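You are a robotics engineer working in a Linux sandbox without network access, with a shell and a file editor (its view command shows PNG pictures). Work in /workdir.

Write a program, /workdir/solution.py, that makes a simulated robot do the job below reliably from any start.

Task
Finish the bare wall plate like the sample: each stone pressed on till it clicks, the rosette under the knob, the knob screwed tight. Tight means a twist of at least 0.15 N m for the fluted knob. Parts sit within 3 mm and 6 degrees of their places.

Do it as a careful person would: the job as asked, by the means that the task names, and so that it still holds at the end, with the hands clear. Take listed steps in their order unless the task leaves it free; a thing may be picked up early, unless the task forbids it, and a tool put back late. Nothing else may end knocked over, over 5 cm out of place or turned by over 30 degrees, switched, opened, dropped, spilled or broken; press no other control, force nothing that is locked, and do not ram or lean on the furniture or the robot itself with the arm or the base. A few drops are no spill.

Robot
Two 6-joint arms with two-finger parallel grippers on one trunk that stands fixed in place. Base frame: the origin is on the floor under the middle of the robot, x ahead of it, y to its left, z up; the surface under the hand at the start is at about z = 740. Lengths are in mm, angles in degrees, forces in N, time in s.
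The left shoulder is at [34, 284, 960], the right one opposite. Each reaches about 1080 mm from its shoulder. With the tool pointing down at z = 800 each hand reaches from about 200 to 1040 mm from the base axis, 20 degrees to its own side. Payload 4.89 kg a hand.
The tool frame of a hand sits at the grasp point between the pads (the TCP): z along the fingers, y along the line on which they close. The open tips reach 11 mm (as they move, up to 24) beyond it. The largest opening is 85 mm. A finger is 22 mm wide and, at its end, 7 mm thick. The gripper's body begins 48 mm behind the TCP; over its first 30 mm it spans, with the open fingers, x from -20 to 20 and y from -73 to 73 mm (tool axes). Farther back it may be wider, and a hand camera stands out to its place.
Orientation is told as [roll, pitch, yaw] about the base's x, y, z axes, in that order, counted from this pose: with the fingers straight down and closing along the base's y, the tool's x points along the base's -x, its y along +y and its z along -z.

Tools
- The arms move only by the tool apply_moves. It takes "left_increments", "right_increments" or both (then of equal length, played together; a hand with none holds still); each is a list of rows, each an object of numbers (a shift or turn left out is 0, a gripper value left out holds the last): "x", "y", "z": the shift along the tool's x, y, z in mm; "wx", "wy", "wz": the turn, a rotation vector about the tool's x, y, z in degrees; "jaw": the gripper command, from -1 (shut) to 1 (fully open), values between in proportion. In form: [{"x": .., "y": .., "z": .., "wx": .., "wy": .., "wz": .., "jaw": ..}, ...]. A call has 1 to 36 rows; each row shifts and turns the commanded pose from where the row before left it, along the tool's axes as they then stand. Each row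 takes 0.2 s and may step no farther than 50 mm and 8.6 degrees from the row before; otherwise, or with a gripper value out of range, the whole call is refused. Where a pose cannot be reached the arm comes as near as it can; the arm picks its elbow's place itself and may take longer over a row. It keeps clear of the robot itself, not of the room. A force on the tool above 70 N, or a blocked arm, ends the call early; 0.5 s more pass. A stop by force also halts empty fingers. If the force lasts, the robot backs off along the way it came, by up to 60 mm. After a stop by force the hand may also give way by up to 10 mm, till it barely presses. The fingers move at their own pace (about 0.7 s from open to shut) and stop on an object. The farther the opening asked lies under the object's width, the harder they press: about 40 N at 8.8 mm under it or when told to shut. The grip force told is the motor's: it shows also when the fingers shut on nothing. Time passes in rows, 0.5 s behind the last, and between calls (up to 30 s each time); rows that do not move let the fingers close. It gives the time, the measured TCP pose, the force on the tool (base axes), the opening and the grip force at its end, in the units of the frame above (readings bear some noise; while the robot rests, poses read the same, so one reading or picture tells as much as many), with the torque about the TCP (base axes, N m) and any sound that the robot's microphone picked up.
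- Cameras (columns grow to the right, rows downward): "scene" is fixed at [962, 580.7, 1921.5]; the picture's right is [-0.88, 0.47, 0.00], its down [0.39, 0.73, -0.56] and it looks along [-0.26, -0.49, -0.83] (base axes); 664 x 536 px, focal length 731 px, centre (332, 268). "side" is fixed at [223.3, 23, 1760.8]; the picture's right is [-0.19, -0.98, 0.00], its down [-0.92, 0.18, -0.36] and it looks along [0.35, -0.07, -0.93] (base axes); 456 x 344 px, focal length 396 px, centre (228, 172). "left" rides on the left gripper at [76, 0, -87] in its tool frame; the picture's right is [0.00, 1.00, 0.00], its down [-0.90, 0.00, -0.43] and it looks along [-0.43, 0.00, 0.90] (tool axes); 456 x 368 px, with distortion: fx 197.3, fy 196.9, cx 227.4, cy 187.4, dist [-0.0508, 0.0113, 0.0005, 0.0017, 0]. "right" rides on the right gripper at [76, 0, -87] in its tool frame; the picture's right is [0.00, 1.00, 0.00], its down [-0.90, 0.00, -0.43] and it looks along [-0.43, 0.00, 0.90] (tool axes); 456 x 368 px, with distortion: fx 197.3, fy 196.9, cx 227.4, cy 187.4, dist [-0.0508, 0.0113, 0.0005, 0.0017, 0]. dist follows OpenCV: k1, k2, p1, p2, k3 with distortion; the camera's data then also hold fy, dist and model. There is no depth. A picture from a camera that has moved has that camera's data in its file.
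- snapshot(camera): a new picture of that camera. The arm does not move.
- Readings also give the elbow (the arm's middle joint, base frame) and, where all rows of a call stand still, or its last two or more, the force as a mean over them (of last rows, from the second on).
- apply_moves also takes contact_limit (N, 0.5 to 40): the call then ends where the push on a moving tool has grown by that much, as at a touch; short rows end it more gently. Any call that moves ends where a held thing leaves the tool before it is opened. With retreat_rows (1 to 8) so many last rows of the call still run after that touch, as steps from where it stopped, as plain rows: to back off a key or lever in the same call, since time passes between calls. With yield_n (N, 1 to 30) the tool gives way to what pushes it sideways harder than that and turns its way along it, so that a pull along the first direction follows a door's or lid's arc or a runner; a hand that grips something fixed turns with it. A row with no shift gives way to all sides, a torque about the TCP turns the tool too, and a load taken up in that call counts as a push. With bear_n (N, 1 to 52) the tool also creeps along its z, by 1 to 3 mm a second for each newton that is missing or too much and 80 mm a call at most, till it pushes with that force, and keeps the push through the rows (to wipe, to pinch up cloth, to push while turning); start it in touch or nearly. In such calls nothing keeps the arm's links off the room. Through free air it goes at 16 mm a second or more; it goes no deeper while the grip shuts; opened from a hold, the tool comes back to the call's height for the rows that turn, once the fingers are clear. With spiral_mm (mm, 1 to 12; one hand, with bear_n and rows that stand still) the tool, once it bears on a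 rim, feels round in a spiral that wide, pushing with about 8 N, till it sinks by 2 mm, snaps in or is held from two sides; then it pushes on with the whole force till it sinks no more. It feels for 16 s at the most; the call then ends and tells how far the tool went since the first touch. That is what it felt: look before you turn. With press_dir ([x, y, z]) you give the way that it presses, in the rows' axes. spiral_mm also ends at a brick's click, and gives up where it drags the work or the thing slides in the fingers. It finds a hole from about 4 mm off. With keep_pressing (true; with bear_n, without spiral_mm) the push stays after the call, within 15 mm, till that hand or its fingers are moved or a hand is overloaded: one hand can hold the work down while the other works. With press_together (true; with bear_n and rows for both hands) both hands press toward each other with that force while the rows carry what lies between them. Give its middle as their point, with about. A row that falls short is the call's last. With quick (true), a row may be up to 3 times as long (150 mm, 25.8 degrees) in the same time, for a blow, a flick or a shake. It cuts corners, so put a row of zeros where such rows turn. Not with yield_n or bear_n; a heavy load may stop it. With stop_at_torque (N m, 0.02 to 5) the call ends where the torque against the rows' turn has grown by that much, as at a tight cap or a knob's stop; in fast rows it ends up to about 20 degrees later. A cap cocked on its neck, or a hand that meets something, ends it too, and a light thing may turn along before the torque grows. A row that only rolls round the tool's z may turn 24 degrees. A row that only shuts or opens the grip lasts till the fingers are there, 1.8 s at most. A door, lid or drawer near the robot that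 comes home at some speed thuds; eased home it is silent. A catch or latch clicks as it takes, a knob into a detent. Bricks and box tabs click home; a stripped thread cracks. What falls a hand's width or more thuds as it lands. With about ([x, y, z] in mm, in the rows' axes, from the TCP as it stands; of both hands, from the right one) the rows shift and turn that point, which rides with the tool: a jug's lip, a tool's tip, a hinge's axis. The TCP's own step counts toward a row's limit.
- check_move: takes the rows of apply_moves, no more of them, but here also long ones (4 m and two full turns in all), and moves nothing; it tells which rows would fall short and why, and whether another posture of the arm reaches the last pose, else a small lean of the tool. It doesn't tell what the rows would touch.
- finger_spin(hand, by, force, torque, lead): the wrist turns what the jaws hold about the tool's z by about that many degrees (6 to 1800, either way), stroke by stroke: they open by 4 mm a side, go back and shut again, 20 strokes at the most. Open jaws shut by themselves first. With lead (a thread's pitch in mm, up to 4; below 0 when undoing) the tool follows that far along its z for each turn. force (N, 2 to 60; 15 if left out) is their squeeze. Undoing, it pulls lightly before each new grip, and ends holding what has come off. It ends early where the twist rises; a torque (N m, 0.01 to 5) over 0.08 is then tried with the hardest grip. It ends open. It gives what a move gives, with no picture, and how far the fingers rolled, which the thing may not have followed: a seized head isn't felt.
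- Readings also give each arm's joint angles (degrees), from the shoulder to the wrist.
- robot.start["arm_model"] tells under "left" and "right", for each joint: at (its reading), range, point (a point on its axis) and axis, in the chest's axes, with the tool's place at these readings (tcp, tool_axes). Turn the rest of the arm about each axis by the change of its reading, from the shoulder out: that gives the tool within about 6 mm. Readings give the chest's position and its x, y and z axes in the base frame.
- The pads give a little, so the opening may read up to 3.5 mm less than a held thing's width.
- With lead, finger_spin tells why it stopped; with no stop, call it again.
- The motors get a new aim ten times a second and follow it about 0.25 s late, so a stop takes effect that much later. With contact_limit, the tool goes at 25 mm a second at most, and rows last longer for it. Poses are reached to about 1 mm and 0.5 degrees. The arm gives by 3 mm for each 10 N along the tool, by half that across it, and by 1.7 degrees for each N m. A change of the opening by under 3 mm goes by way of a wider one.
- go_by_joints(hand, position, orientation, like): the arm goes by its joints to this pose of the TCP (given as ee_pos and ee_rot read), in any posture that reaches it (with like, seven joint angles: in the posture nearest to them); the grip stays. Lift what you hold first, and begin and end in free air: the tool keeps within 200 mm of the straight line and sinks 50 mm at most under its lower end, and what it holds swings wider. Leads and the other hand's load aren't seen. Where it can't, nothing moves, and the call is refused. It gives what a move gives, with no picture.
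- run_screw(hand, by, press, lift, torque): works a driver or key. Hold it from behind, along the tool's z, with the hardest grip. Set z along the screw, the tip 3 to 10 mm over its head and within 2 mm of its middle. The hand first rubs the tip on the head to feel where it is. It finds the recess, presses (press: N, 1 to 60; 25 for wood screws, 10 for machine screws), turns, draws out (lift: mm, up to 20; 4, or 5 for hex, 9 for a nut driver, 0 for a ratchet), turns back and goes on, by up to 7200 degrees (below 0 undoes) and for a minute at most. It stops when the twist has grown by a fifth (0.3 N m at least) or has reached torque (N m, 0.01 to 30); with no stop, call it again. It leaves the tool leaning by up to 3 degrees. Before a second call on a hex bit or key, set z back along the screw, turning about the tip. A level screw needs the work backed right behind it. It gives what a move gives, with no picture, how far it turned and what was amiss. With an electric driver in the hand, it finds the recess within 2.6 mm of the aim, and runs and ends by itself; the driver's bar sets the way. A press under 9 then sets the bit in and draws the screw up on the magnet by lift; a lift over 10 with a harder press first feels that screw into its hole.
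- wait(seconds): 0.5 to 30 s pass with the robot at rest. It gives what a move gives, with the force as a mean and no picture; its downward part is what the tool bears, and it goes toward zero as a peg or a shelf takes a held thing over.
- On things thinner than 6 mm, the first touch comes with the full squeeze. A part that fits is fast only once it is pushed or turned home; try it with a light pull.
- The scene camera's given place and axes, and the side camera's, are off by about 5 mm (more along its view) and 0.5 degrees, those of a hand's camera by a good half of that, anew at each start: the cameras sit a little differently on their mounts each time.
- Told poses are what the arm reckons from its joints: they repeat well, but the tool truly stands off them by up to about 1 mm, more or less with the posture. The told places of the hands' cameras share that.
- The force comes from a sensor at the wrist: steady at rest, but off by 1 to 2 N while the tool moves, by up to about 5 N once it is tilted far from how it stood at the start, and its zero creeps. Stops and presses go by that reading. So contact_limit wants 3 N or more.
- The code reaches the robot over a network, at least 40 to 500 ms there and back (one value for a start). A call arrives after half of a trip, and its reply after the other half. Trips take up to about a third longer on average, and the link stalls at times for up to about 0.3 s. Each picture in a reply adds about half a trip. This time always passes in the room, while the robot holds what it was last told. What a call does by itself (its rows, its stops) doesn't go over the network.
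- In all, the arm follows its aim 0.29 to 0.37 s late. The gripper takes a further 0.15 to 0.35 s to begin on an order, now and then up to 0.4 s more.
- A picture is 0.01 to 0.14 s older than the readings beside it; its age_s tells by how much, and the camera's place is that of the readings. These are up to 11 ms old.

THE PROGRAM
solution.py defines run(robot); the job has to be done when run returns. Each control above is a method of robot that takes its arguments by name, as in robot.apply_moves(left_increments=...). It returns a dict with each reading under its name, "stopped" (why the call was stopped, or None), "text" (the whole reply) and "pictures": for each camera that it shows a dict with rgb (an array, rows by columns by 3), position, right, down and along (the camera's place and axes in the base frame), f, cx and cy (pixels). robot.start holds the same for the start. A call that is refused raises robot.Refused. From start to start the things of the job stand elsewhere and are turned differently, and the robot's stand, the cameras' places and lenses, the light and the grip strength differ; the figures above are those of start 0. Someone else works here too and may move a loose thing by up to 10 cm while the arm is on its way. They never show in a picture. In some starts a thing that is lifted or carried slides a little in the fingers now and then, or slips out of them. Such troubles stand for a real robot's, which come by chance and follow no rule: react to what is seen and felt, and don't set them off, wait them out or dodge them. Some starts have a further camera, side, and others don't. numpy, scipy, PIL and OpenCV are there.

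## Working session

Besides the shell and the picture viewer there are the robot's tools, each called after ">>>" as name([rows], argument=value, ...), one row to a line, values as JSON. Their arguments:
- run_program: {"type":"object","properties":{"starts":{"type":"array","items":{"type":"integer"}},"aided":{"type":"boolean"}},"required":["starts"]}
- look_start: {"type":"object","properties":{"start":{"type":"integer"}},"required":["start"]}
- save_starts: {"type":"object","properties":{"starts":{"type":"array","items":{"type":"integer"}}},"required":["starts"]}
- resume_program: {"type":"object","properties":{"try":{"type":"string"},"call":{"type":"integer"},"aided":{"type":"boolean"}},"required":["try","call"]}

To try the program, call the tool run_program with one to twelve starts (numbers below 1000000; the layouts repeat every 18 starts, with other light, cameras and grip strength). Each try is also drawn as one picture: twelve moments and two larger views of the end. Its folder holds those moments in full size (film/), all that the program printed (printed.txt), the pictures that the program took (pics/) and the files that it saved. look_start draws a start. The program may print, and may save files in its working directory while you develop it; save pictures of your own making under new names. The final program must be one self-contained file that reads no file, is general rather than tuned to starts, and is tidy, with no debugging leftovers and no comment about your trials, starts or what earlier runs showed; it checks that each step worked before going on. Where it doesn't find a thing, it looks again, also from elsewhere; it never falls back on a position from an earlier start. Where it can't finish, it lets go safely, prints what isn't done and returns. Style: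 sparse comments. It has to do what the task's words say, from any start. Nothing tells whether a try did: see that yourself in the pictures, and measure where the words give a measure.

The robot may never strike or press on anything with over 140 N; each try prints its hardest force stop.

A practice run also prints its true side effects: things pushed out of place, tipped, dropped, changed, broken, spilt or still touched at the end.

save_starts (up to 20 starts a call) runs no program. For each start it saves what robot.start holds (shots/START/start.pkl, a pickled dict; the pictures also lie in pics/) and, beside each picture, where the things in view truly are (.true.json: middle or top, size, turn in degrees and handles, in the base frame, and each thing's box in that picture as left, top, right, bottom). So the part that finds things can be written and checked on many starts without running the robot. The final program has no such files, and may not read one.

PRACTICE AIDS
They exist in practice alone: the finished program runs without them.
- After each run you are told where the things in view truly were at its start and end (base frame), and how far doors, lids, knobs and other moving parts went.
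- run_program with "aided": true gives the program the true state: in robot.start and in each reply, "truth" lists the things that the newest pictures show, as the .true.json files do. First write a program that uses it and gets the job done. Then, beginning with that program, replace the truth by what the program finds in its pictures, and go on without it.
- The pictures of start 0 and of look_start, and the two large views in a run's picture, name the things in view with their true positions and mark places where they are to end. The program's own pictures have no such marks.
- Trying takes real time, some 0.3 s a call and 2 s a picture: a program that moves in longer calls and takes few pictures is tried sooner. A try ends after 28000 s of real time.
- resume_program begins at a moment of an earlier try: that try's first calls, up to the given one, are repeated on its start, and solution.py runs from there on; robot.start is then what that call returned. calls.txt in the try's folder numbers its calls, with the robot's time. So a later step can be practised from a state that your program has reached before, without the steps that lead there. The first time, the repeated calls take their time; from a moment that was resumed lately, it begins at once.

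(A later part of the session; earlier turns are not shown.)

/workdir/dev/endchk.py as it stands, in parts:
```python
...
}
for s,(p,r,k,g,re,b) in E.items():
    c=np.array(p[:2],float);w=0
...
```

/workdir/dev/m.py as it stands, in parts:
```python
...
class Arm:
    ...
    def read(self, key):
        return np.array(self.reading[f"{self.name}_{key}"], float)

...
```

>>> run_program(starts=[300,301,302,303,304,305,306,307,308,309,310,311])

```text
start 300: the program ran to its end; ended at 712 s after 303 calls; force stops 0; side effects: none; picture: runs/034_start300/film.png
truly, at the start (base frame, mm): bare wall plate middle [745.0, 100.0, 753.0], turned -90.0 degrees; enamel rosette middle [710.0, 312.0, 745.0], turned -37.0 degrees; fluted knob middle [829.0, -146.0, 755.0], turned 108.0 degrees; green stone middle [576.0, 97.0, 749.0], turned -130.0 degrees; green stone middle [905.0, 29.0, 749.0], turned 39.0 degrees; green stone middle [685.0, 474.0, 749.0], turned 129.0 degrees; green stone middle [516.0, -160.0, 749.0], turned -17.0 degrees; red stone middle [811.0, 450.0, 749.0], turned -78.0 degrees; blue stone middle [463.0, 335.0, 749.0], turned -109.0 degrees; red stone middle [602.0, -89.0, 749.0], turned 98.0 degrees; blue stone middle [859.0, 407.0, 749.0], turned 163.0 degrees; red stone middle [801.0, 320.0, 749.0], turned -44.0 degrees; blue stone middle [974.0, -90.0, 749.0], turned -36.0 degrees; red stone middle [908.0, 248.0, 749.0], turned -133.0 degrees; blue stone middle [929.0, -82.0, 749.0], turned 95.0 degrees
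truly, at the end (base frame, mm): bare wall plate middle [744.0, 100.0, 753.0], turned -90.0 degrees; enamel rosette middle [744.0, 99.0, 752.0], turned -68.0 degrees; fluted knob middle [744.0, 100.0, 772.0], turned 79.0 degrees; green stone middle [744.0, 145.0, 756.0], turned -128.0 degrees; green stone middle [789.0, 99.0, 756.0], turned 40.0 degrees; green stone middle [699.0, 100.0, 756.0], turned 136.0 degrees; green stone middle [744.0, 55.0, 756.0], turned -16.0 degrees; red stone middle [743.0, 17.0, 756.0], turned -171.0 degrees; blue stone middle [686.0, 159.0, 756.0], turned -156.0 degrees; red stone middle [661.0, 100.0, 756.0], turned 98.0 degrees; blue stone middle [803.0, 158.0, 756.0], turned -155.0 degrees; red stone middle [744.0, 183.0, 756.0], turned -131.0 degrees; blue stone middle [685.0, 41.0, 756.0], turned -28.0 degrees; red stone middle [827.0, 99.0, 756.0], turned -137.0 degrees; blue stone middle [802.0, 41.0, 756.0], turned 53.0 degrees
The plate is finished.

start 301: the program ran to its end; ended at 765 s after 318 calls; force stops 0; side effects: none; picture: runs/034_start301/film.png
truly, at the start (base frame, mm): bare wall plate middle [590.0, 42.0, 753.0], turned -167.0 degrees; enamel rosette middle [867.0, 346.0, 745.0], turned 70.0 degrees; fluted knob middle [786.0, 95.0, 755.0], turned 134.0 degrees; green stone middle [777.0, 151.0, 749.0], turned -118.0 degrees; green stone middle [704.0, -256.0, 749.0], turned 113.0 degrees; green stone middle [659.0, 283.0, 749.0], turned 120.0 degrees; green stone middle [776.0, -19.0, 749.0], turned -130.0 degrees; red stone middle [826.0, 237.0, 749.0], turned -65.0 degrees; blue stone middle [584.0, 327.0, 749.0], turned 84.0 degrees; red stone middle [666.0, -180.0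, 749.0], turned 119.0 degrees; blue stone middle [670.0, 363.0, 749.0], turned 58.0 degrees; red stone middle [541.0, 347.0, 749.0], turned -70.0 degrees; blue stone middle [766.0, -161.0, 749.0], turned 131.0 degrees; red stone middle [650.0, -293.0, 749.0], turned 131.0 degrees; blue stone middle [790.0, 28.0, 749.0], turned 138.0 degrees
truly, at the end (base frame, mm): bare wall plate middle [589.0, 42.0, 753.0], turned -168.0 degrees; enamel rosette middle [589.0, 42.0, 752.0], turned 34.0 degrees; fluted knob middle [589.0, 42.0, 772.0], turned 98.0 degrees; green stone middle [633.0, 51.0, 756.0], turned -123.0 degrees; green stone middle [545.0, 33.0, 756.0], turned 110.0 degrees; green stone middle [579.0, 86.0, 756.0], turned 114.0 degrees; green stone middle [598.0, -2.0, 756.0], turned -131.0 degrees; red stone middle [670.0, 59.0, 756.0], turned -23.0 degrees; blue stone middle [519.0, 87.0, 756.0], turned 57.0 degrees; red stone middle [606.0, -39.0, 756.0], turned -139.0 degrees; blue stone middle [634.0, 111.0, 756.0], turned 98.0 degrees; red stone middle [572.0, 123.0, 756.0], turned -145.0 degrees; blue stone middle [658.0, -4.0, 756.0], turned 100.0 degrees; red stone middle [508.0, 25.0, 756.0], turned 148.0 degrees; blue stone middle [543.0, -28.0, 756.0], turned -178.0 degrees
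Setback: the blue part is no longer where it was seen.
The plate is finished.

start 302: the program ran to its end; ended at 696 s after 304 calls; force stops 0; side effects: none; picture: runs/034_start302/film.png
truly, at the start (base frame, mm): bare wall plate middle [789.0, -14.0, 753.0], turned -85.0 degrees; enamel rosette middle [688.0, 361.0, 745.0], turned -172.0 degrees; fluted knob middle [587.0, -102.0, 755.0], turned 140.0 degrees; green stone middle [639.0, 240.0, 749.0], turned 59.0 degrees; green stone middle [941.0, -197.0, 749.0], turned -133.0 degrees; green stone middle [580.0, 1.0, 749.0], turned 173.0 degrees; green stone middle [954.0, -23.0, 749.0], turned 107.0 degrees; red stone middle [776.0, 245.0, 749.0], turned -176.0 degrees; blue stone middle [860.0, 234.0, 749.0], turned 147.0 degrees; red stone middle [934.0, -271.0, 749.0], turned 150.0 degrees; blue stone middle [835.0, 182.0, 749.0], turned -167.0 degrees; red stone middle [590.0, 232.0, 749.0], turned -84.0 degrees; blue stone middle [855.0, -355.0, 749.0], turned 129.0 degrees; red stone middle [646.0, -282.0, 749.0], turned -146.0 degrees; blue stone middle [673.0, -200.0, 749.0], turned 46.0 degrees
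truly, at the end (base frame, mm): bare wall plate middle [788.0, -14.0, 753.0], turned -85.0 degrees; enamel rosette middle [788.0, -14.0, 752.0], turned 139.0 degrees; fluted knob middle [788.0, -14.0, 772.0], turned 110.0 degrees; green stone middle [784.0, 31.0, 756.0], turned 65.0 degrees; green stone middle [792.0, -59.0, 756.0], turned -130.0 degrees; green stone middle [743.0, -18.0, 756.0], turned 170.0 degrees; green stone middle [833.0, -10.0, 756.0], turned 89.0 degrees; red stone middle [705.0, -21.0, 756.0], turned -174.0 degrees; blue stone middle [842.0, 49.0, 756.0], turned -166.0 degrees; red stone middle [871.0, -7.0, 756.0], turned 153.0 degrees; blue stone middle [725.0, 40.0, 756.0], turned 158.0 degrees; red stone middle [781.0, 69.0, 756.0], turned -173.0 degrees; blue stone middle [851.0, -68.0, 756.0], turned 96.0 degrees; red stone middle [795.0, -97.0, 756.0], turned -52.0 degrees; blue stone middle [734.0, -77.0, 756.0], turned 97.0 degrees
The plate is finished.

start 303: the program ran to its end; ended at 828 s after 300 calls; force stops 0; side effects: none; picture: runs/034_start303/film.png
truly, at the start (base frame, mm): bare wall plate middle [645.0, 50.0, 753.0], turned -90.0 degrees; enamel rosette middle [639.0, 278.0, 745.0], turned -162.0 degrees; fluted knob middle [691.0, -108.0, 755.0], turned -75.0 degrees; green stone middle [727.0, 233.0, 749.0], turned -148.0 degrees; green stone middle [594.0, -238.0, 749.0], turned -156.0 degrees; green stone middle [484.0, 204.0, 749.0], turned -7.0 degrees; green stone middle [569.0, -293.0, 749.0], turned -169.0 degrees; red stone middle [443.0, 95.0, 749.0], turned -83.0 degrees; blue stone middle [519.0, 363.0, 749.0], turned 20.0 degrees; red stone middle [765.0, -131.0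, 749.0], turned -144.0 degrees; blue stone middle [568.0, 300.0, 749.0], turned 103.0 degrees; red stone middle [465.0, 370.0, 749.0], turned -164.0 degrees; blue stone middle [580.0, -144.0, 749.0], turned 124.0 degrees; red stone middle [818.0, -98.0, 749.0], turned -99.0 degrees; blue stone middle [631.0, -153.0, 749.0], turned -28.0 degrees
truly, at the end (base frame, mm): bare wall plate middle [644.0, 49.0, 753.0], turned -90.0 degrees; enamel rosette middle [643.0, 49.0, 752.0], turned 157.0 degrees; fluted knob middle [644.0, 49.0, 772.0], turned -2.0 degrees; green stone middle [689.0, 49.0, 756.0], turned -148.0 degrees; green stone middle [599.0, 49.0, 756.0], turned -149.0 degrees; green stone middle [644.0, 94.0, 756.0], turned -16.0 degrees; green stone middle [644.0, 4.0, 756.0], turned -169.0 degrees; red stone middle [644.0, 132.0, 756.0], turned -165.0 degrees; blue stone middle [585.0, 108.0, 756.0], turned -28.0 degrees; red stone middle [644.0, -34.0, 756.0], turned -50.0 degrees; blue stone middle [702.0, 108.0, 756.0], turned 143.0 degrees; red stone middle [561.0, 49.0, 756.0], turned -163.0 degrees; blue stone middle [585.0, -10.0, 756.0], turned 172.0 degrees; red stone middle [727.0, 49.0, 756.0], turned -102.0 degrees; blue stone middle [703.0, -9.0, 756.0], turned -34.0 degrees
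The plate is finished.

start 304: the program ran to its end; ended at 717 s after 297 calls; force stops 0; side effects: none; picture: runs/034_start304/film.png
truly, at the start (base frame, mm): bare wall plate middle [683.0, 104.0, 753.0], turned 92.0 degrees; enamel rosette middle [692.0, 356.0, 745.0], turned -84.0 degrees; fluted knob middle [606.0, -144.0, 755.0], turned 31.0 degrees; green stone middle [471.0, 172.0, 749.0], turned 146.0 degrees; green stone middle [846.0, 7.0, 749.0], turned 21.0 degrees; green stone middle [891.0, 295.0, 749.0], turned 59.0 degrees; green stone middle [725.0, -84.0, 749.0], turned 106.0 degrees; red stone middle [806.0, 364.0, 749.0], turned -109.0 degrees; blue stone middle [792.0, 310.0, 749.0], turned -153.0 degrees; red stone middle [619.0, -62.0, 749.0], turned -165.0 degrees; blue stone middle [569.0, 338.0, 749.0], turned -45.0 degrees; red stone middle [564.0, 422.0, 749.0], turned -165.0 degrees; blue stone middle [748.0, -208.0, 749.0], turned -16.0 degrees; red stone middle [839.0, -64.0, 749.0], turned 70.0 degrees; blue stone middle [599.0, -231.0, 749.0], turned 150.0 degrees
truly, at the end (base frame, mm): bare wall plate middle [682.0, 103.0, 753.0], turned 91.0 degrees; enamel rosette middle [682.0, 103.0, 752.0], turned -44.0 degrees; fluted knob middle [682.0, 103.0, 772.0], turned -3.0 degrees; green stone middle [637.0, 102.0, 756.0], turned 140.0 degrees; green stone middle [682.0, 148.0, 756.0], turned 16.0 degrees; green stone middle [727.0, 104.0, 756.0], turned -18.0 degrees; green stone middle [683.0, 58.0, 756.0], turned 108.0 degrees; red stone middle [765.0, 104.0, 756.0], turned -114.0 degrees; blue stone middle [740.0, 163.0, 756.0], turned -106.0 degrees; red stone middle [681.0, 186.0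, 756.0], turned 109.0 degrees; blue stone middle [623.0, 160.0, 756.0], turned -85.0 degrees; red stone middle [599.0, 101.0, 756.0], turned -166.0 degrees; blue stone middle [742.0, 45.0, 756.0], turned -58.0 degrees; red stone middle [684.0, 20.0, 756.0], turned 162.0 degrees; blue stone middle [625.0, 43.0, 756.0], turned -161.0 degrees
The plate is finished.

start 305: the program ran to its end; ended at 1042 s after 433 calls; force stops 0; side effects: none; picture: runs/034_start305/film.png
truly, at the start (base frame, mm): bare wall plate middle [790.0, 16.0, 753.0], turned -85.0 degrees; enamel rosette middle [931.0, 316.0, 745.0], turned 104.0 degrees; fluted knob middle [743.0, -336.0, 755.0], turned 3.0 degrees; green stone middle [596.0, 96.0, 749.0], turned 70.0 degrees; green stone middle [967.0, -151.0, 749.0], turned -166.0 degrees; green stone middle [864.0, 324.0, 749.0], turned 7.0 degrees; green stone middle [684.0, -204.0, 749.0], turned -72.0 degrees; red stone middle [559.0, 186.0, 749.0], turned -25.0 degrees; blue stone middle [955.0, 97.0, 749.0], turned 109.0 degrees; red stone middle [913.0, -202.0, 749.0], turned -111.0 degrees; blue stone middle [967.0, -43.0, 749.0], turned 151.0 degrees; red stone middle [792.0, 185.0, 749.0], turned 67.0 degrees; blue stone middle [911.0, -156.0, 749.0], turned 48.0 degrees; red stone middle [741.0, -196.0, 749.0], turned 51.0 degrees; blue stone middle [862.0, -175.0, 749.0], turned 78.0 degrees
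truly, at the end (base frame, mm): bare wall plate middle [789.0, 15.0, 753.0], turned -86.0 degrees; enamel rosette middle [789.0, 15.0, 752.0], turned 71.0 degrees; fluted knob middle [789.0, 15.0, 772.0], turned -24.0 degrees; green stone middle [744.0, 12.0, 756.0], turned 75.0 degrees; green stone middle [834.0, 18.0, 756.0], turned -168.0 degrees; green stone middle [786.0, 60.0, 756.0], turned 11.0 degrees; green stone middle [793.0, -30.0, 756.0], turned -73.0 degrees; red stone middle [706.0, 9.0, 756.0], turned -17.0 degrees; blue stone middle [843.0, 78.0, 756.0], turned -24.0 degrees; red stone middle [872.0, 21.0, 756.0], turned -10.0 degrees; blue stone middle [852.0, -39.0, 756.0], turned 108.0 degrees; red stone middle [783.0, 98.0, 756.0], turned -13.0 degrees; blue stone middle [726.0, 69.0, 756.0], turned 6.0 degrees; red stone middle [795.0, -68.0, 756.0], turned 140.0 degrees; blue stone middle [735.0, -48.0, 756.0], turned 127.0 degrees
Setback: the red part left the fingers.
Setback: a red part lay on the plate.
Setback: the blue part left the fingers.
Setback: a blue part lay on the plate.
Setback: a blue part had fallen over.
The plate is finished.

start 306: the program ran to its end; ended at 966 s after 375 calls; force stops 0; side effects: none; picture: runs/034_start306/film.png
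truly, at the start (base frame, mm): bare wall plate middle [647.0, -46.0, 753.0], turned -90.0 degrees; enamel rosette middle [559.0, 147.0, 745.0], turned -144.0 degrees; fluted knob middle [629.0, -347.0, 755.0], turned 160.0 degrees; green stone middle [701.0, 283.0, 749.0], turned 126.0 degrees; green stone middle [777.0, -254.0, 749.0], turned 159.0 degrees; green stone middle [737.0, 112.0, 749.0], turned 178.0 degrees; green stone middle [541.0, -260.0, 749.0], turned 90.0 degrees; red stone middle [760.0, 153.0, 749.0], turned 175.0 degrees; blue stone middle [889.0, 201.0, 749.0], turned -112.0 degrees; red stone middle [442.0, -253.0, 749.0], turned 46.0 degrees; blue stone middle [811.0, -95.0, 749.0], turned -100.0 degrees; red stone middle [518.0, 231.0, 749.0], turned 147.0 degrees; blue stone middle [453.0, 21.0, 749.0], turned 67.0 degrees; red stone middle [638.0, -260.0, 749.0], turned -170.0 degrees; blue stone middle [745.0, -383.0, 749.0], turned -118.0 degrees
truly, at the end (base frame, mm): bare wall plate middle [647.0, -45.0, 753.0], turned -91.0 degrees; enamel rosette middle [647.0, -45.0, 752.0], turned 178.0 degrees; fluted knob middle [647.0, -45.0, 772.0], turned 124.0 degrees; green stone middle [602.0, -45.0, 756.0], turned 119.0 degrees; green stone middle [692.0, -46.0, 756.0], turned 131.0 degrees; green stone middle [648.0, 0.0, 756.0], turned 165.0 degrees; green stone middle [647.0, -90.0, 756.0], turned 85.0 degrees; red stone middle [730.0, -47.0, 756.0], turned 176.0 degrees; blue stone middle [705.0, -105.0, 756.0], turned -159.0 degrees; red stone middle [564.0, -44.0, 756.0], turned 41.0 degrees; blue stone middle [707.0, 12.0, 756.0], turned -60.0 degrees; red stone middle [648.0, 38.0, 756.0], turned 54.0 degrees; blue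 stone middle [588.0, -103.0, 756.0], turned 110.0 degrees; red stone middle [646.0, -128.0, 756.0], turned -84.0 degrees; blue stone middle [589.0, 14.0, 756.0], turned -164.0 degrees
Setback: the green part is no longer where it was seen.
Setback: the red part left the fingers.
Setback: a red part lay on the plate.
The plate is finished.

start 307: the program ran to its end; ended at 746 s after 326 calls; force stops 0; side effects: none; picture: runs/034_start307/film.png
truly, at the start (base frame, mm): bare wall plate middle [795.0, 0.0, 753.0], turned -90.0 degrees; enamel rosette middle [581.0, 57.0, 745.0], turned 116.0 degrees; fluted knob middle [632.0, -59.0, 755.0], turned -22.0 degrees; green stone middle [619.0, 176.0, 749.0], turned 92.0 degrees; green stone middle [963.0, -55.0, 749.0], turned -178.0 degrees; green stone middle [719.0, 259.0, 749.0], turned 63.0 degrees; green stone middle [636.0, -346.0, 749.0], turned 119.0 degrees; red stone middle [848.0, 371.0, 749.0], turned -23.0 degrees; blue stone middle [970.0, 249.0, 749.0], turned -38.0 degrees; red stone middle [958.0, -201.0, 749.0], turned 116.0 degrees; blue stone middle [817.0, 281.0, 749.0], turned -76.0 degrees; red stone middle [968.0, -8.0, 749.0], turned 48.0 degrees; blue stone middle [829.0, -204.0, 749.0], turned -46.0 degrees; red stone middle [747.0, -319.0, 749.0], turned 132.0 degrees; blue stone middle [952.0, -297.0, 749.0], turned 170.0 degrees
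truly, at the end (base frame, mm): bare wall plate middle [794.0, -1.0, 753.0], turned -90.0 degrees; enamel rosette middle [794.0, -1.0, 752.0], turned 67.0 degrees; fluted knob middle [794.0, -1.0, 772.0], turned -49.0 degrees; green stone middle [794.0, 44.0, 756.0], turned 96.0 degrees; green stone middle [839.0, -1.0, 756.0], turned -179.0 degrees; green stone middle [749.0, -1.0, 756.0], turned 61.0 degrees; green stone middle [795.0, -46.0, 756.0], turned 108.0 degrees; red stone middle [794.0, 82.0, 756.0], turned -111.0 degrees; blue stone middle [853.0, 58.0, 756.0], turned 7.0 degrees; red stone middle [795.0, -84.0, 756.0], turned -152.0 degrees; blue stone middle [735.0, 57.0, 756.0], turned -118.0 degrees; red stone middle [877.0, -1.0, 756.0], turned 43.0 degrees; blue stone middle [736.0, -60.0, 756.0], turned -3.0 degrees; red stone middle [711.0, -1.0, 756.0], turned 139.0 degrees; blue stone middle [853.0, -59.0, 756.0], turned 125.0 degrees
Setback: the red part left the fingers.
The plate is finished.

start 308: the program ran to its end; ended at 746 s after 299 calls; force stops 0; side effects: none; picture: runs/034_start308/film.png
truly, at the start (base frame, mm): bare wall plate middle [653.0, -120.0, 753.0], turned 135.0 degrees; enamel rosette middle [897.0, -10.0, 745.0], turned 166.0 degrees; fluted knob middle [748.0, -403.0, 755.0], turned -31.0 degrees; green stone middle [747.0, 131.0, 749.0], turned -170.0 degrees; green stone middle [872.0, -222.0, 749.0], turned -41.0 degrees; green stone middle [679.0, 179.0, 749.0], turned -179.0 degrees; green stone middle [924.0, -193.0, 749.0], turned -154.0 degrees; red stone middle [609.0, 105.0, 749.0], turned 36.0 degrees; blue stone middle [823.0, 247.0, 749.0], turned 168.0 degrees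; red stone middle [559.0, -378.0, 749.0], turned -174.0 degrees; blue stone middle [859.0, 87.0, 749.0], turned 23.0 degrees; red stone middle [819.0, 165.0, 749.0], turned 52.0 degrees; blue stone middle [919.0, -303.0, 749.0], turned -128.0 degrees; red stone middle [979.0, -300.0, 749.0], turned 35.0 degrees; blue stone middle [571.0, -332.0, 749.0], turned 44.0 degrees
truly, at the end (base frame, mm): bare wall plate middle [653.0, -120.0, 753.0], turned 135.0 degrees; enamel rosette middle [653.0, -120.0, 752.0], turned 156.0 degrees; fluted knob middle [653.0, -120.0, 772.0], turned -67.0 degrees; green stone middle [621.0, -88.0, 756.0], turned -171.0 degrees; green stone middle [685.0, -88.0, 756.0], turned -42.0 degrees; green stone middle [621.0, -151.0, 756.0], turned -168.0 degrees; green stone middle [684.0, -152.0, 756.0], turned -153.0 degrees; red stone middle [594.0, -61.0, 756.0], turned -6.0 degrees; blue stone middle [653.0, -37.0, 756.0], turned 75.0 degrees; red stone middle [594.0, -178.0, 756.0], turned -147.0 degrees; blue stone middle [652.0, -203.0, 756.0], turned -69.0 degrees; red stone middle [711.0, -61.0, 756.0], turned 101.0 degrees; blue stone middle [736.0, -120.0, 756.0], turned -128.0 degrees; red stone middle [711.0, -179.0, 756.0], turned -12.0 degrees; blue stone middle [570.0, -120.0, 756.0], turned 43.0 degrees
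The plate is finished.

start 309: the program ran to its end; ended at 774 s after 302 calls; force stops 0; side effects: none; picture: runs/034_start309/film.png
truly, at the start (base frame, mm): bare wall plate middle [813.0, 113.0, 753.0], turned 1.0 degrees; enamel rosette middle [638.0, 231.0, 745.0], turned 89.0 degrees; fluted knob middle [516.0, -127.0, 755.0], turned 98.0 degrees; green stone middle [654.0, 179.0, 749.0], turned -150.0 degrees; green stone middle [673.0, -78.0, 749.0], turned 169.0 degrees; green stone middle [632.0, -16.0, 749.0], turned -153.0 degrees; green stone middle [734.0, -276.0, 749.0], turned 101.0 degrees; red stone middle [846.0, 290.0, 749.0], turned -51.0 degrees; blue stone middle [788.0, 290.0, 749.0], turned 148.0 degrees; red stone middle [902.0, -137.0, 749.0], turned 0.0 degrees; blue stone middle [963.0, 318.0, 749.0], turned 172.0 degrees; red stone middle [562.0, 224.0, 749.0], turned 167.0 degrees; blue stone middle [872.0, -46.0, 749.0], turned 37.0 degrees; red stone middle [560.0, 53.0, 749.0], turned -113.0 degrees; blue stone middle [826.0, -75.0, 749.0], turned -42.0 degrees
truly, at the end (base frame, mm): bare wall plate middle [813.0, 113.0, 753.0], turned 1.0 degrees; enamel rosette middle [812.0, 113.0, 752.0], turned 45.0 degrees; fluted knob middle [813.0, 113.0, 772.0], turned 72.0 degrees; green stone middle [814.0, 68.0, 756.0], turned -64.0 degrees; green stone middle [858.0, 113.0, 756.0], turned 168.0 degrees; green stone middle [813.0, 158.0, 756.0], turned -150.0 degrees; green stone middle [768.0, 112.0, 756.0], turned 104.0 degrees; red stone middle [896.0, 114.0, 756.0], turned -44.0 degrees; blue stone middle [871.0, 172.0, 756.0], turned -167.0 degrees; red stone middle [814.0, 30.0, 756.0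], turned 87.0 degrees; blue stone middle [872.0, 55.0, 756.0], turned 148.0 degrees; red stone middle [812.0, 196.0, 756.0], turned 73.0 degrees; blue stone middle [754.0, 171.0, 756.0], turned 0.0 degrees; red stone middle [730.0, 112.0, 756.0], turned -109.0 degrees; blue stone middle [755.0, 53.0, 756.0], turned -4.0 degrees
The plate is finished.

start 310: the program ran to its end; ended at 708 s after 305 calls; force stops 0; side effects: none; picture: runs/034_start310/film.png
truly, at the start (base frame, mm): bare wall plate middle [765.0, -30.0, 753.0], turned -86.0 degrees; enamel rosette middle [712.0, 341.0, 745.0], turned -22.0 degrees; fluted knob middle [837.0, -251.0, 755.0], turned 5.0 degrees; green stone middle [791.0, 173.0, 749.0], turned -31.0 degrees; green stone middle [772.0, -324.0, 749.0], turned 127.0 degrees; green stone middle [858.0, 201.0, 749.0], turned -35.0 degrees; green stone middle [888.0, -221.0, 749.0], turned -97.0 degrees; red stone middle [590.0, 165.0, 749.0], turned -163.0 degrees; blue stone middle [898.0, 270.0, 749.0], turned -85.0 degrees; red stone middle [722.0, -285.0, 749.0], turned 150.0 degrees; blue stone middle [548.0, 294.0, 749.0], turned 162.0 degrees; red stone middle [942.0, 242.0, 749.0], turned 10.0 degrees; blue stone middle [554.0, -191.0, 749.0], turned 78.0 degrees; red stone middle [638.0, -259.0, 749.0], turned 155.0 degrees; blue stone middle [705.0, -218.0, 749.0], turned -6.0 degrees
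truly, at the end (base frame, mm): bare wall plate middle [764.0, -31.0, 753.0], turned -86.0 degrees; enamel rosette middle [764.0, -31.0, 752.0], turned -64.0 degrees; fluted knob middle [764.0, -31.0, 772.0], turned -24.0 degrees; green stone middle [719.0, -34.0, 756.0], turned -9.0 degrees; green stone middle [767.0, -75.0, 756.0], turned 131.0 degrees; green stone middle [761.0, 14.0, 756.0], turned -35.0 degrees; green stone middle [809.0, -27.0, 756.0], turned -99.0 degrees; red stone middle [847.0, -25.0, 756.0], turned -162.0 degrees; blue stone middle [818.0, 32.0, 756.0], turned -34.0 degrees; red stone middle [681.0, -36.0, 756.0], turned 155.0 degrees; blue stone middle [701.0, 24.0, 756.0], turned 123.0 degrees; red stone middle [758.0, 52.0, 756.0], turned -81.0 degrees; blue stone middle [826.0, -85.0, 756.0], turned 32.0 degrees; red stone middle [770.0, -113.0, 756.0], turned -114.0 degrees; blue stone middle [709.0, -93.0, 756.0], turned 40.0 degrees
The plate is finished.

start 311: the program ran to its end; ended at 685 s after 299 calls; force stops 0; side effects: none; picture: runs/034_start311/film.png
truly, at the start (base frame, mm): bare wall plate middle [695.0, 0.0, 753.0], turned -90.0 degrees; enamel rosette middle [695.0, 242.0, 745.0], turned 70.0 degrees; fluted knob middle [850.0, -64.0, 755.0], turned 173.0 degrees; green stone middle [721.0, 182.0, 749.0], turned -73.0 degrees; green stone middle [718.0, -287.0, 749.0], turned -112.0 degrees; green stone middle [799.0, 258.0, 749.0], turned 126.0 degrees; green stone middle [766.0, -253.0, 749.0], turned -46.0 degrees; red stone middle [624.0, 354.0, 749.0], turned 160.0 degrees; blue stone middle [797.0, 171.0, 749.0], turned -34.0 degrees; red stone middle [771.0, -205.0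, 749.0], turned -59.0 degrees; blue stone middle [576.0, 238.0, 749.0], turned -31.0 degrees; red stone middle [854.0, 118.0, 749.0], turned -32.0 degrees; blue stone middle [632.0, -231.0, 749.0], turned -156.0 degrees; red stone middle [523.0, -56.0, 749.0], turned -17.0 degrees; blue stone middle [875.0, -167.0, 749.0], turned -97.0 degrees
truly, at the end (base frame, mm): bare wall plate middle [694.0, 0.0, 753.0], turned -91.0 degrees; enamel rosette middle [694.0, 0.0, 752.0], turned 22.0 degrees; fluted knob middle [694.0, 0.0, 772.0], turned 143.0 degrees; green stone middle [694.0, 45.0, 756.0], turned -77.0 degrees; green stone middle [649.0, 0.0, 756.0], turned -110.0 degrees; green stone middle [739.0, 0.0, 756.0], turned 122.0 degrees; green stone middle [693.0, -45.0, 756.0], turned -81.0 degrees; red stone middle [611.0, 1.0, 756.0], turned 159.0 degrees; blue stone middle [753.0, 58.0, 756.0], turned 17.0 degrees; red stone middle [693.0, -83.0, 756.0], turned 27.0 degrees; blue stone middle [636.0, 59.0, 756.0], turned -82.0 degrees; red stone middle [777.0, -1.0, 756.0], turned -27.0 degrees; blue stone middle [635.0, -58.0, 756.0], turned -113.0 degrees; red stone middle [695.0, 83.0, 756.0], turned -104.0 degrees; blue stone middle [752.0, -59.0, 756.0], turned 169.0 degrees
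The plate is finished.
```

```bash
cd /workdir && python3 - <<'E'
s=open('dev/endchk.py').read()
a=s.index("E={"); b=s.index("for s,(p")
s=s[:a]+'''E={
300:((744,100,-90),(744,99,-68),(744,100),[(744,145),(789,99),(699,100),(744,55)],[(743,17),(661,100),(744,183),(827,99)],[(686,159),(803,158),(685,41),(802,41)]),
301:((589,42,-168),(589,42,34),(589,42),[(633,51),(545,33),(579,86),(598,-2)],[(670,59),(606,-39),(572,123),(508,25)],[(519,87),(634,111),(658,-4),(543,-28)]),
302:((788,-14,-85),(788,-14,139),(788,-14),[(784,31),(792,-59),(743,-18),(833,-10)],[(705,-21),(871,-7),(781,69),(795,-97)],[(842,49),(725,40),(851,-68),(734,-77)]),
303:((644,49,-90),(643,49,157),(644,49),[(689,49),(599,49),(644,94),(644,4)],[(644,132),(644,-34),(561,49),(727,49)],[(585,108),(702,108),(585,-10),(703,-9)]),
304:((682,103,91),(682,103,-44),(682,103),[(637,102),(682,148),(727,104),(683,58)],[(765,104),(681,186),(599,101),(684,20)],[(740,163),(623,160),(742,45),(625,43)]),
305:((789,15,-86),(789,15,71),(789,15),[(744,12),(834,18),(786,60),(793,-30)],[(706,9),(872,21),(783,98),(795,-68)],[(843,78),(852,-39),(726,69),(735,-48)]),
306:((647,-45,-91),(647,-45,178),(647,-45),[(602,-45),(692,-46),(648,0),(647,-90)],[(730,-47),(564,-44),(648,38),(646,-128)],[(705,-105),(707,12),(588,-103),(589,14)]),
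307:((794,-1,-90),(794,-1,67),(794,-1),[(794,44),(839,-1),(749,-1),(795,-46)],[(794,82),(795,-84),(877,-1),(711,-1)],[(853,58),(735,57),(736,-60),(853,-59)]),
308:((653,-120,135),(653,-120,156),(653,-120),[(621,-88),(685,-88),(621,-151),(684,-152)],[(594,-61),(594,-178),(711,-61),(711,-179)],[(653,-37),(652,-203),(736,-120),(570,-120)]),
309:((813,113,1),(812,113,45),(813,113),[(814,68),(858,113),(813,158),(768,112)],[(896,114),(814,30),(812,196),(730,112)],[(871,172),(872,55),(754,171),(755,53)]),
310:((764,-31,-86),(764,-31,-64),(764,-31),[(719,-34),(767,-75),(761,14),(809,-27)],[(847,-25),(681,-36),(758,52),(770,-113)],[(818,32),(701,24),(826,-85),(709,-93)]),
311:((694,0,-91),(694,0,22),(694,0),[(694,45),(649,0),(739,0),(693,-45)],[(611,1),(693,-83),(777,-1),(695,83)],[(753,58),(636,59),(635,-58),(752,-59)]),
}
'''+s[b:]
open('dev/endchk2.py','w').write(s)
E
python3 dev/endchk2.py
cat dev/v0.py dev/v1.py dev/m.py dev/x_twist.py > solution.py && python3 -m py_compile solution.py && rm -rf __pycache__
```

```text
300 worst stone 1.0 mm rosette 1.0 mm -0.5 deg knob 0.0 mm
301 worst stone 1.0 mm rosette 0.0 mm -0.5 deg knob 0.0 mm
302 worst stone 0.9 mm rosette 0.0 mm -1.0 deg knob 0.0 mm
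303 worst stone 0.8 mm rosette 1.0 mm -0.5 deg knob 0.0 mm
304 worst stone 1.0 mm rosette 0.0 mm 0.0 deg knob 0.0 mm
305 worst stone 0.9 mm rosette 0.0 mm -0.5 deg knob 0.0 mm
306 worst stone 0.8 mm rosette 0.0 mm -1.0 deg knob 0.0 mm
307 worst stone 1.0 mm rosette 0.0 mm -0.5 deg knob 0.0 mm
308 worst stone 1.0 mm rosette 0.0 mm -1.5 deg knob 0.0 mm
309 worst stone 0.8 mm rosette 1.0 mm -1.0 deg knob 0.0 mm
310 worst stone 0.9 mm rosette 0.0 mm -0.5 deg knob 0.0 mm
311 worst stone 0.8 mm rosette 0.0 mm 0.5 deg knob 0.0 mm
```

>>> resume_program(try="034_start309", call=302, aided=true)

```text
start 309: the program ran to its end; ended at 880 s after 100 calls; force stops 0; side effects: none; picture: runs/035_start309/film.png
truly, at the start (base frame, mm): bare wall plate middle [813.0, 113.0, 753.0], turned 1.0 degrees; enamel rosette middle [638.0, 231.0, 745.0], turned 89.0 degrees; fluted knob middle [516.0, -127.0, 755.0], turned 98.0 degrees; green stone middle [654.0, 179.0, 749.0], turned -150.0 degrees; green stone middle [673.0, -78.0, 749.0], turned 169.0 degrees; green stone middle [632.0, -16.0, 749.0], turned -153.0 degrees; green stone middle [734.0, -276.0, 749.0], turned 101.0 degrees; red stone middle [846.0, 290.0, 749.0], turned -51.0 degrees; blue stone middle [788.0, 290.0, 749.0], turned 148.0 degrees; red stone middle [902.0, -137.0, 749.0], turned 0.0 degrees; blue stone middle [963.0, 318.0, 749.0], turned 172.0 degrees; red stone middle [562.0, 224.0, 749.0], turned 167.0 degrees; blue stone middle [872.0, -46.0, 749.0], turned 37.0 degrees; red stone middle [560.0, 53.0, 749.0], turned -113.0 degrees; blue stone middle [826.0, -75.0, 749.0], turned -42.0 degrees
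truly, at the end (base frame, mm): bare wall plate middle [813.0, 113.0, 753.0], turned 1.0 degrees; enamel rosette middle [813.0, 113.0, 752.0], turned 45.0 degrees; fluted knob middle [813.0, 113.0, 772.0], turned 76.0 degrees; green stone middle [814.0, 68.0, 756.0], turned -64.0 degrees; green stone middle [858.0, 114.0, 756.0], turned 168.0 degrees; green stone middle [813.0, 158.0, 756.0], turned -150.0 degrees; green stone middle [768.0, 112.0, 756.0], turned 104.0 degrees; red stone middle [896.0, 114.0, 756.0], turned -44.0 degrees; blue stone middle [871.0, 172.0, 756.0], turned -167.0 degrees; red stone middle [814.0, 30.0, 756.0], turned 87.0 degrees; blue stone middle [873.0, 55.0, 756.0], turned 148.0 degrees; red stone middle [812.0, 196.0, 756.0], turned 73.0 degrees; blue stone middle [754.0, 171.0, 756.0], turned 0.0 degrees; red stone middle [730.0, 112.0, 756.0], turned -109.0 degrees; blue stone middle [755.0, 54.0, 756.0], turned -4.0 degrees
grip 19.9 undo 0/-0.11 0/-0.12 0/-0.15 0/-0.15 1/-0.14 1/-0.12 1/-0.10 1/-0.15 1/-0.13 1/-0.19 2/-0.15 2/-0.14 2/-0.07 2/-0.10 2/-0.14 3/-0.19 3/-0.15 3/-0.14 3/-0.12 4/-0.09 4/-0.14 4/-0.12 4/-0.17 5/-0.13 5/-0.09 5/-0.08 5/-0.11 5/-0.12 6/-0.14 6/-0.15
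redo 6/0.11 6/0.11 6/0.12 6/0.11 5/0.15 5/0.12 5/0.17 5/0.17 4/0.14 4/0.14 4/0.15 4/0.14 4/0.12
overtravel 19.9 slope 0.0150 base -0.092 twist 0.207
```

>>> resume_program(try="034_start303", call=300, aided=true)

```text
start 303: the program ran to its end; ended at 947 s after 102 calls; force stops 0; side effects: none; picture: runs/036_start303/film.png
truly, at the start (base frame, mm): bare wall plate middle [645.0, 50.0, 753.0], turned -90.0 degrees; enamel rosette middle [639.0, 278.0, 745.0], turned -162.0 degrees; fluted knob middle [691.0, -108.0, 755.0], turned -75.0 degrees; green stone middle [727.0, 233.0, 749.0], turned -148.0 degrees; green stone middle [594.0, -238.0, 749.0], turned -156.0 degrees; green stone middle [484.0, 204.0, 749.0], turned -7.0 degrees; green stone middle [569.0, -293.0, 749.0], turned -169.0 degrees; red stone middle [443.0, 95.0, 749.0], turned -83.0 degrees; blue stone middle [519.0, 363.0, 749.0], turned 20.0 degrees; red stone middle [765.0, -131.0, 749.0], turned -144.0 degrees; blue stone middle [568.0, 300.0, 749.0], turned 103.0 degrees; red stone middle [465.0, 370.0, 749.0], turned -164.0 degrees; blue stone middle [580.0, -144.0, 749.0], turned 124.0 degrees; red stone middle [818.0, -98.0, 749.0], turned -99.0 degrees; blue stone middle [631.0, -153.0, 749.0], turned -28.0 degrees
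truly, at the end (base frame, mm): bare wall plate middle [644.0, 49.0, 753.0], turned -90.0 degrees; enamel rosette middle [644.0, 49.0, 752.0], turned 157.0 degrees; fluted knob middle [644.0, 49.0, 772.0], turned 3.0 degrees; green stone middle [689.0, 49.0, 756.0], turned -148.0 degrees; green stone middle [599.0, 49.0, 756.0], turned -148.0 degrees; green stone middle [644.0, 94.0, 756.0], turned -16.0 degrees; green stone middle [644.0, 4.0, 756.0], turned -169.0 degrees; red stone middle [643.0, 132.0, 756.0], turned -165.0 degrees; blue stone middle [585.0, 108.0, 756.0], turned -28.0 degrees; red stone middle [644.0, -34.0, 756.0], turned -50.0 degrees; blue stone middle [702.0, 108.0, 756.0], turned 143.0 degrees; red stone middle [561.0, 49.0, 756.0], turned -163.0 degrees; blue stone middle [585.0, -10.0, 756.0], turned 172.0 degrees; red stone middle [727.0, 50.0, 756.0], turned -102.0 degrees; blue stone middle [703.0, -9.0, 756.0], turned -34.0 degrees
grip 25.3 undo 0/-0.16 0/-0.22 0/-0.24 1/-0.22 1/-0.19 1/-0.15 1/-0.15 2/-0.20 2/-0.21 2/-0.25 2/-0.21 3/-0.19 3/-0.17 3/-0.14 3/-0.20 4/-0.24 4/-0.21 4/-0.20 5/-0.17 5/-0.14 5/-0.18 5/-0.21 6/-0.22 6/-0.20 6/-0.17 6/-0.15 7/-0.17 7/-0.17 7/-0.23 8/-0.19
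redo 8/0.14 7/0.12 7/0.14 7/0.15 7/0.16 7/0.19 6/0.18 6/0.21 6/0.19 5/0.21 5/0.19 5/0.15 5/0.16 5/0.17
overtravel 18.6 slope 0.0260 base -0.145 twist 0.339
```

>>> resume_program(try="034_start307", call=326, aided=true)

```text
start 307: the program ran to its end; ended at 816 s after 96 calls; force stops 0; side effects: none; picture: runs/037_start307/film.png
truly, at the start (base frame, mm): bare wall plate middle [795.0, 0.0, 753.0], turned -90.0 degrees; enamel rosette middle [581.0, 57.0, 745.0], turned 116.0 degrees; fluted knob middle [632.0, -59.0, 755.0], turned -22.0 degrees; green stone middle [619.0, 176.0, 749.0], turned 92.0 degrees; green stone middle [963.0, -55.0, 749.0], turned -178.0 degrees; green stone middle [719.0, 259.0, 749.0], turned 63.0 degrees; green stone middle [636.0, -346.0, 749.0], turned 119.0 degrees; red stone middle [848.0, 371.0, 749.0], turned -23.0 degrees; blue stone middle [970.0, 249.0, 749.0], turned -38.0 degrees; red stone middle [958.0, -201.0, 749.0], turned 116.0 degrees; blue stone middle [817.0, 281.0, 749.0], turned -76.0 degrees; red stone middle [968.0, -8.0, 749.0], turned 48.0 degrees; blue stone middle [829.0, -204.0, 749.0], turned -46.0 degrees; red stone middle [747.0, -319.0, 749.0], turned 132.0 degrees; blue stone middle [952.0, -297.0, 749.0], turned 170.0 degrees
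truly, at the end (base frame, mm): bare wall plate middle [794.0, -1.0, 753.0], turned -90.0 degrees; enamel rosette middle [794.0, -1.0, 752.0], turned 67.0 degrees; fluted knob middle [794.0, -1.0, 772.0], turned -45.0 degrees; green stone middle [794.0, 44.0, 756.0], turned 96.0 degrees; green stone middle [839.0, -1.0, 756.0], turned -179.0 degrees; green stone middle [749.0, -1.0, 756.0], turned 61.0 degrees; green stone middle [795.0, -46.0, 756.0], turned 108.0 degrees; red stone middle [794.0, 82.0, 756.0], turned -110.0 degrees; blue stone middle [853.0, 58.0, 756.0], turned 7.0 degrees; red stone middle [795.0, -84.0, 756.0], turned -152.0 degrees; blue stone middle [735.0, 57.0, 756.0], turned -118.0 degrees; red stone middle [877.0, 0.0, 756.0], turned 43.0 degrees; blue stone middle [736.0, -60.0, 756.0], turned -3.0 degrees; red stone middle [711.0, -1.0, 756.0], turned 139.0 degrees; blue stone middle [853.0, -59.0, 756.0], turned 125.0 degrees
grip 21.0 undo 1/-0.17 1/-0.10 1/-0.11 1/-0.16 1/-0.18 1/-0.19 2/-0.19 2/-0.15 2/-0.13 2/-0.15 2/-0.17 2/-0.20 3/-0.17 3/-0.16 3/-0.09 3/-0.16 3/-0.19 3/-0.21 4/-0.18 4/-0.16 4/-0.14 4/-0.14 4/-0.12 4/-0.14 5/-0.19 5/-0.17 5/-0.14 5/-0.13 5/-0.14 6/-0.17
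redo 6/0.18 5/0.16 5/0.18 5/0.21 5/0.20 5/0.17 4/0.17 4/0.17 4/0.18 4/0.17 4/0.14
overtravel 17.1 slope -0.0050 base 0.231 twist 0.145
```

>>> resume_program(try="034_start305", call=433, aided=true)

```text
start 305: the program ran to its end; ended at 1141 s after 109 calls; force stops 0; side effects: none; picture: runs/038_start305/film.png
truly, at the start (base frame, mm): bare wall plate middle [790.0, 16.0, 753.0], turned -85.0 degrees; enamel rosette middle [931.0, 316.0, 745.0], turned 104.0 degrees; fluted knob middle [743.0, -336.0, 755.0], turned 3.0 degrees; green stone middle [596.0, 96.0, 749.0], turned 70.0 degrees; green stone middle [967.0, -151.0, 749.0], turned -166.0 degrees; green stone middle [864.0, 324.0, 749.0], turned 7.0 degrees; green stone middle [684.0, -204.0, 749.0], turned -72.0 degrees; red stone middle [559.0, 186.0, 749.0], turned -25.0 degrees; blue stone middle [955.0, 97.0, 749.0], turned 109.0 degrees; red stone middle [913.0, -202.0, 749.0], turned -111.0 degrees; blue stone middle [967.0, -43.0, 749.0], turned 151.0 degrees; red stone middle [792.0, 185.0, 749.0], turned 67.0 degrees; blue stone middle [911.0, -156.0, 749.0], turned 48.0 degrees; red stone middle [741.0, -196.0, 749.0], turned 51.0 degrees; blue stone middle [862.0, -175.0, 749.0], turned 78.0 degrees
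truly, at the end (base frame, mm): bare wall plate middle [789.0, 15.0, 753.0], turned -86.0 degrees; enamel rosette middle [789.0, 15.0, 752.0], turned 71.0 degrees; fluted knob middle [789.0, 15.0, 772.0], turned -20.0 degrees; green stone middle [744.0, 12.0, 756.0], turned 75.0 degrees; green stone middle [834.0, 18.0, 756.0], turned -168.0 degrees; green stone middle [786.0, 60.0, 756.0], turned 11.0 degrees; green stone middle [792.0, -30.0, 756.0], turned -73.0 degrees; red stone middle [706.0, 9.0, 756.0], turned -17.0 degrees; blue stone middle [843.0, 78.0, 756.0], turned -24.0 degrees; red stone middle [872.0, 21.0, 756.0], turned -10.0 degrees; blue stone middle [852.0, -39.0, 756.0], turned 108.0 degrees; red stone middle [783.0, 98.0, 756.0], turned -13.0 degrees; blue stone middle [726.0, 69.0, 756.0], turned 7.0 degrees; red stone middle [795.0, -68.0, 756.0], turned 140.0 degrees; blue stone middle [735.0, -48.0, 756.0], turned 127.0 degrees
grip 22.7 undo 0/-0.19 0/-0.25 0/-0.19 1/-0.13 1/-0.14 1/-0.15 1/-0.17 1/-0.24 2/-0.15 2/-0.16 2/-0.11 2/-0.16 2/-0.16 3/-0.22 3/-0.22 3/-0.19 4/-0.18 4/-0.14 4/-0.16 4/-0.18 5/-0.21 5/-0.19 5/-0.18 5/-0.17 6/-0.14 6/-0.18 6/-0.19 7/-0.24 7/-0.17 7/-0.14
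redo 7/0.19 7/0.22 7/0.18 6/0.15 6/0.14 6/0.15 6/0.17 6/0.19 5/0.18 5/0.19 5/0.19 5/0.23 4/0.20 4/0.19 4/0.18 4/0.17 4/0.17
overtravel 19.1 slope 0.0055 base 0.105 twist 0.211
```

```bash
cd /workdir && cp dev/final_candidate_2.py solution.py && cmp solution.py runs/034_start300/solution.py && echo restored
```

```text
restored
```

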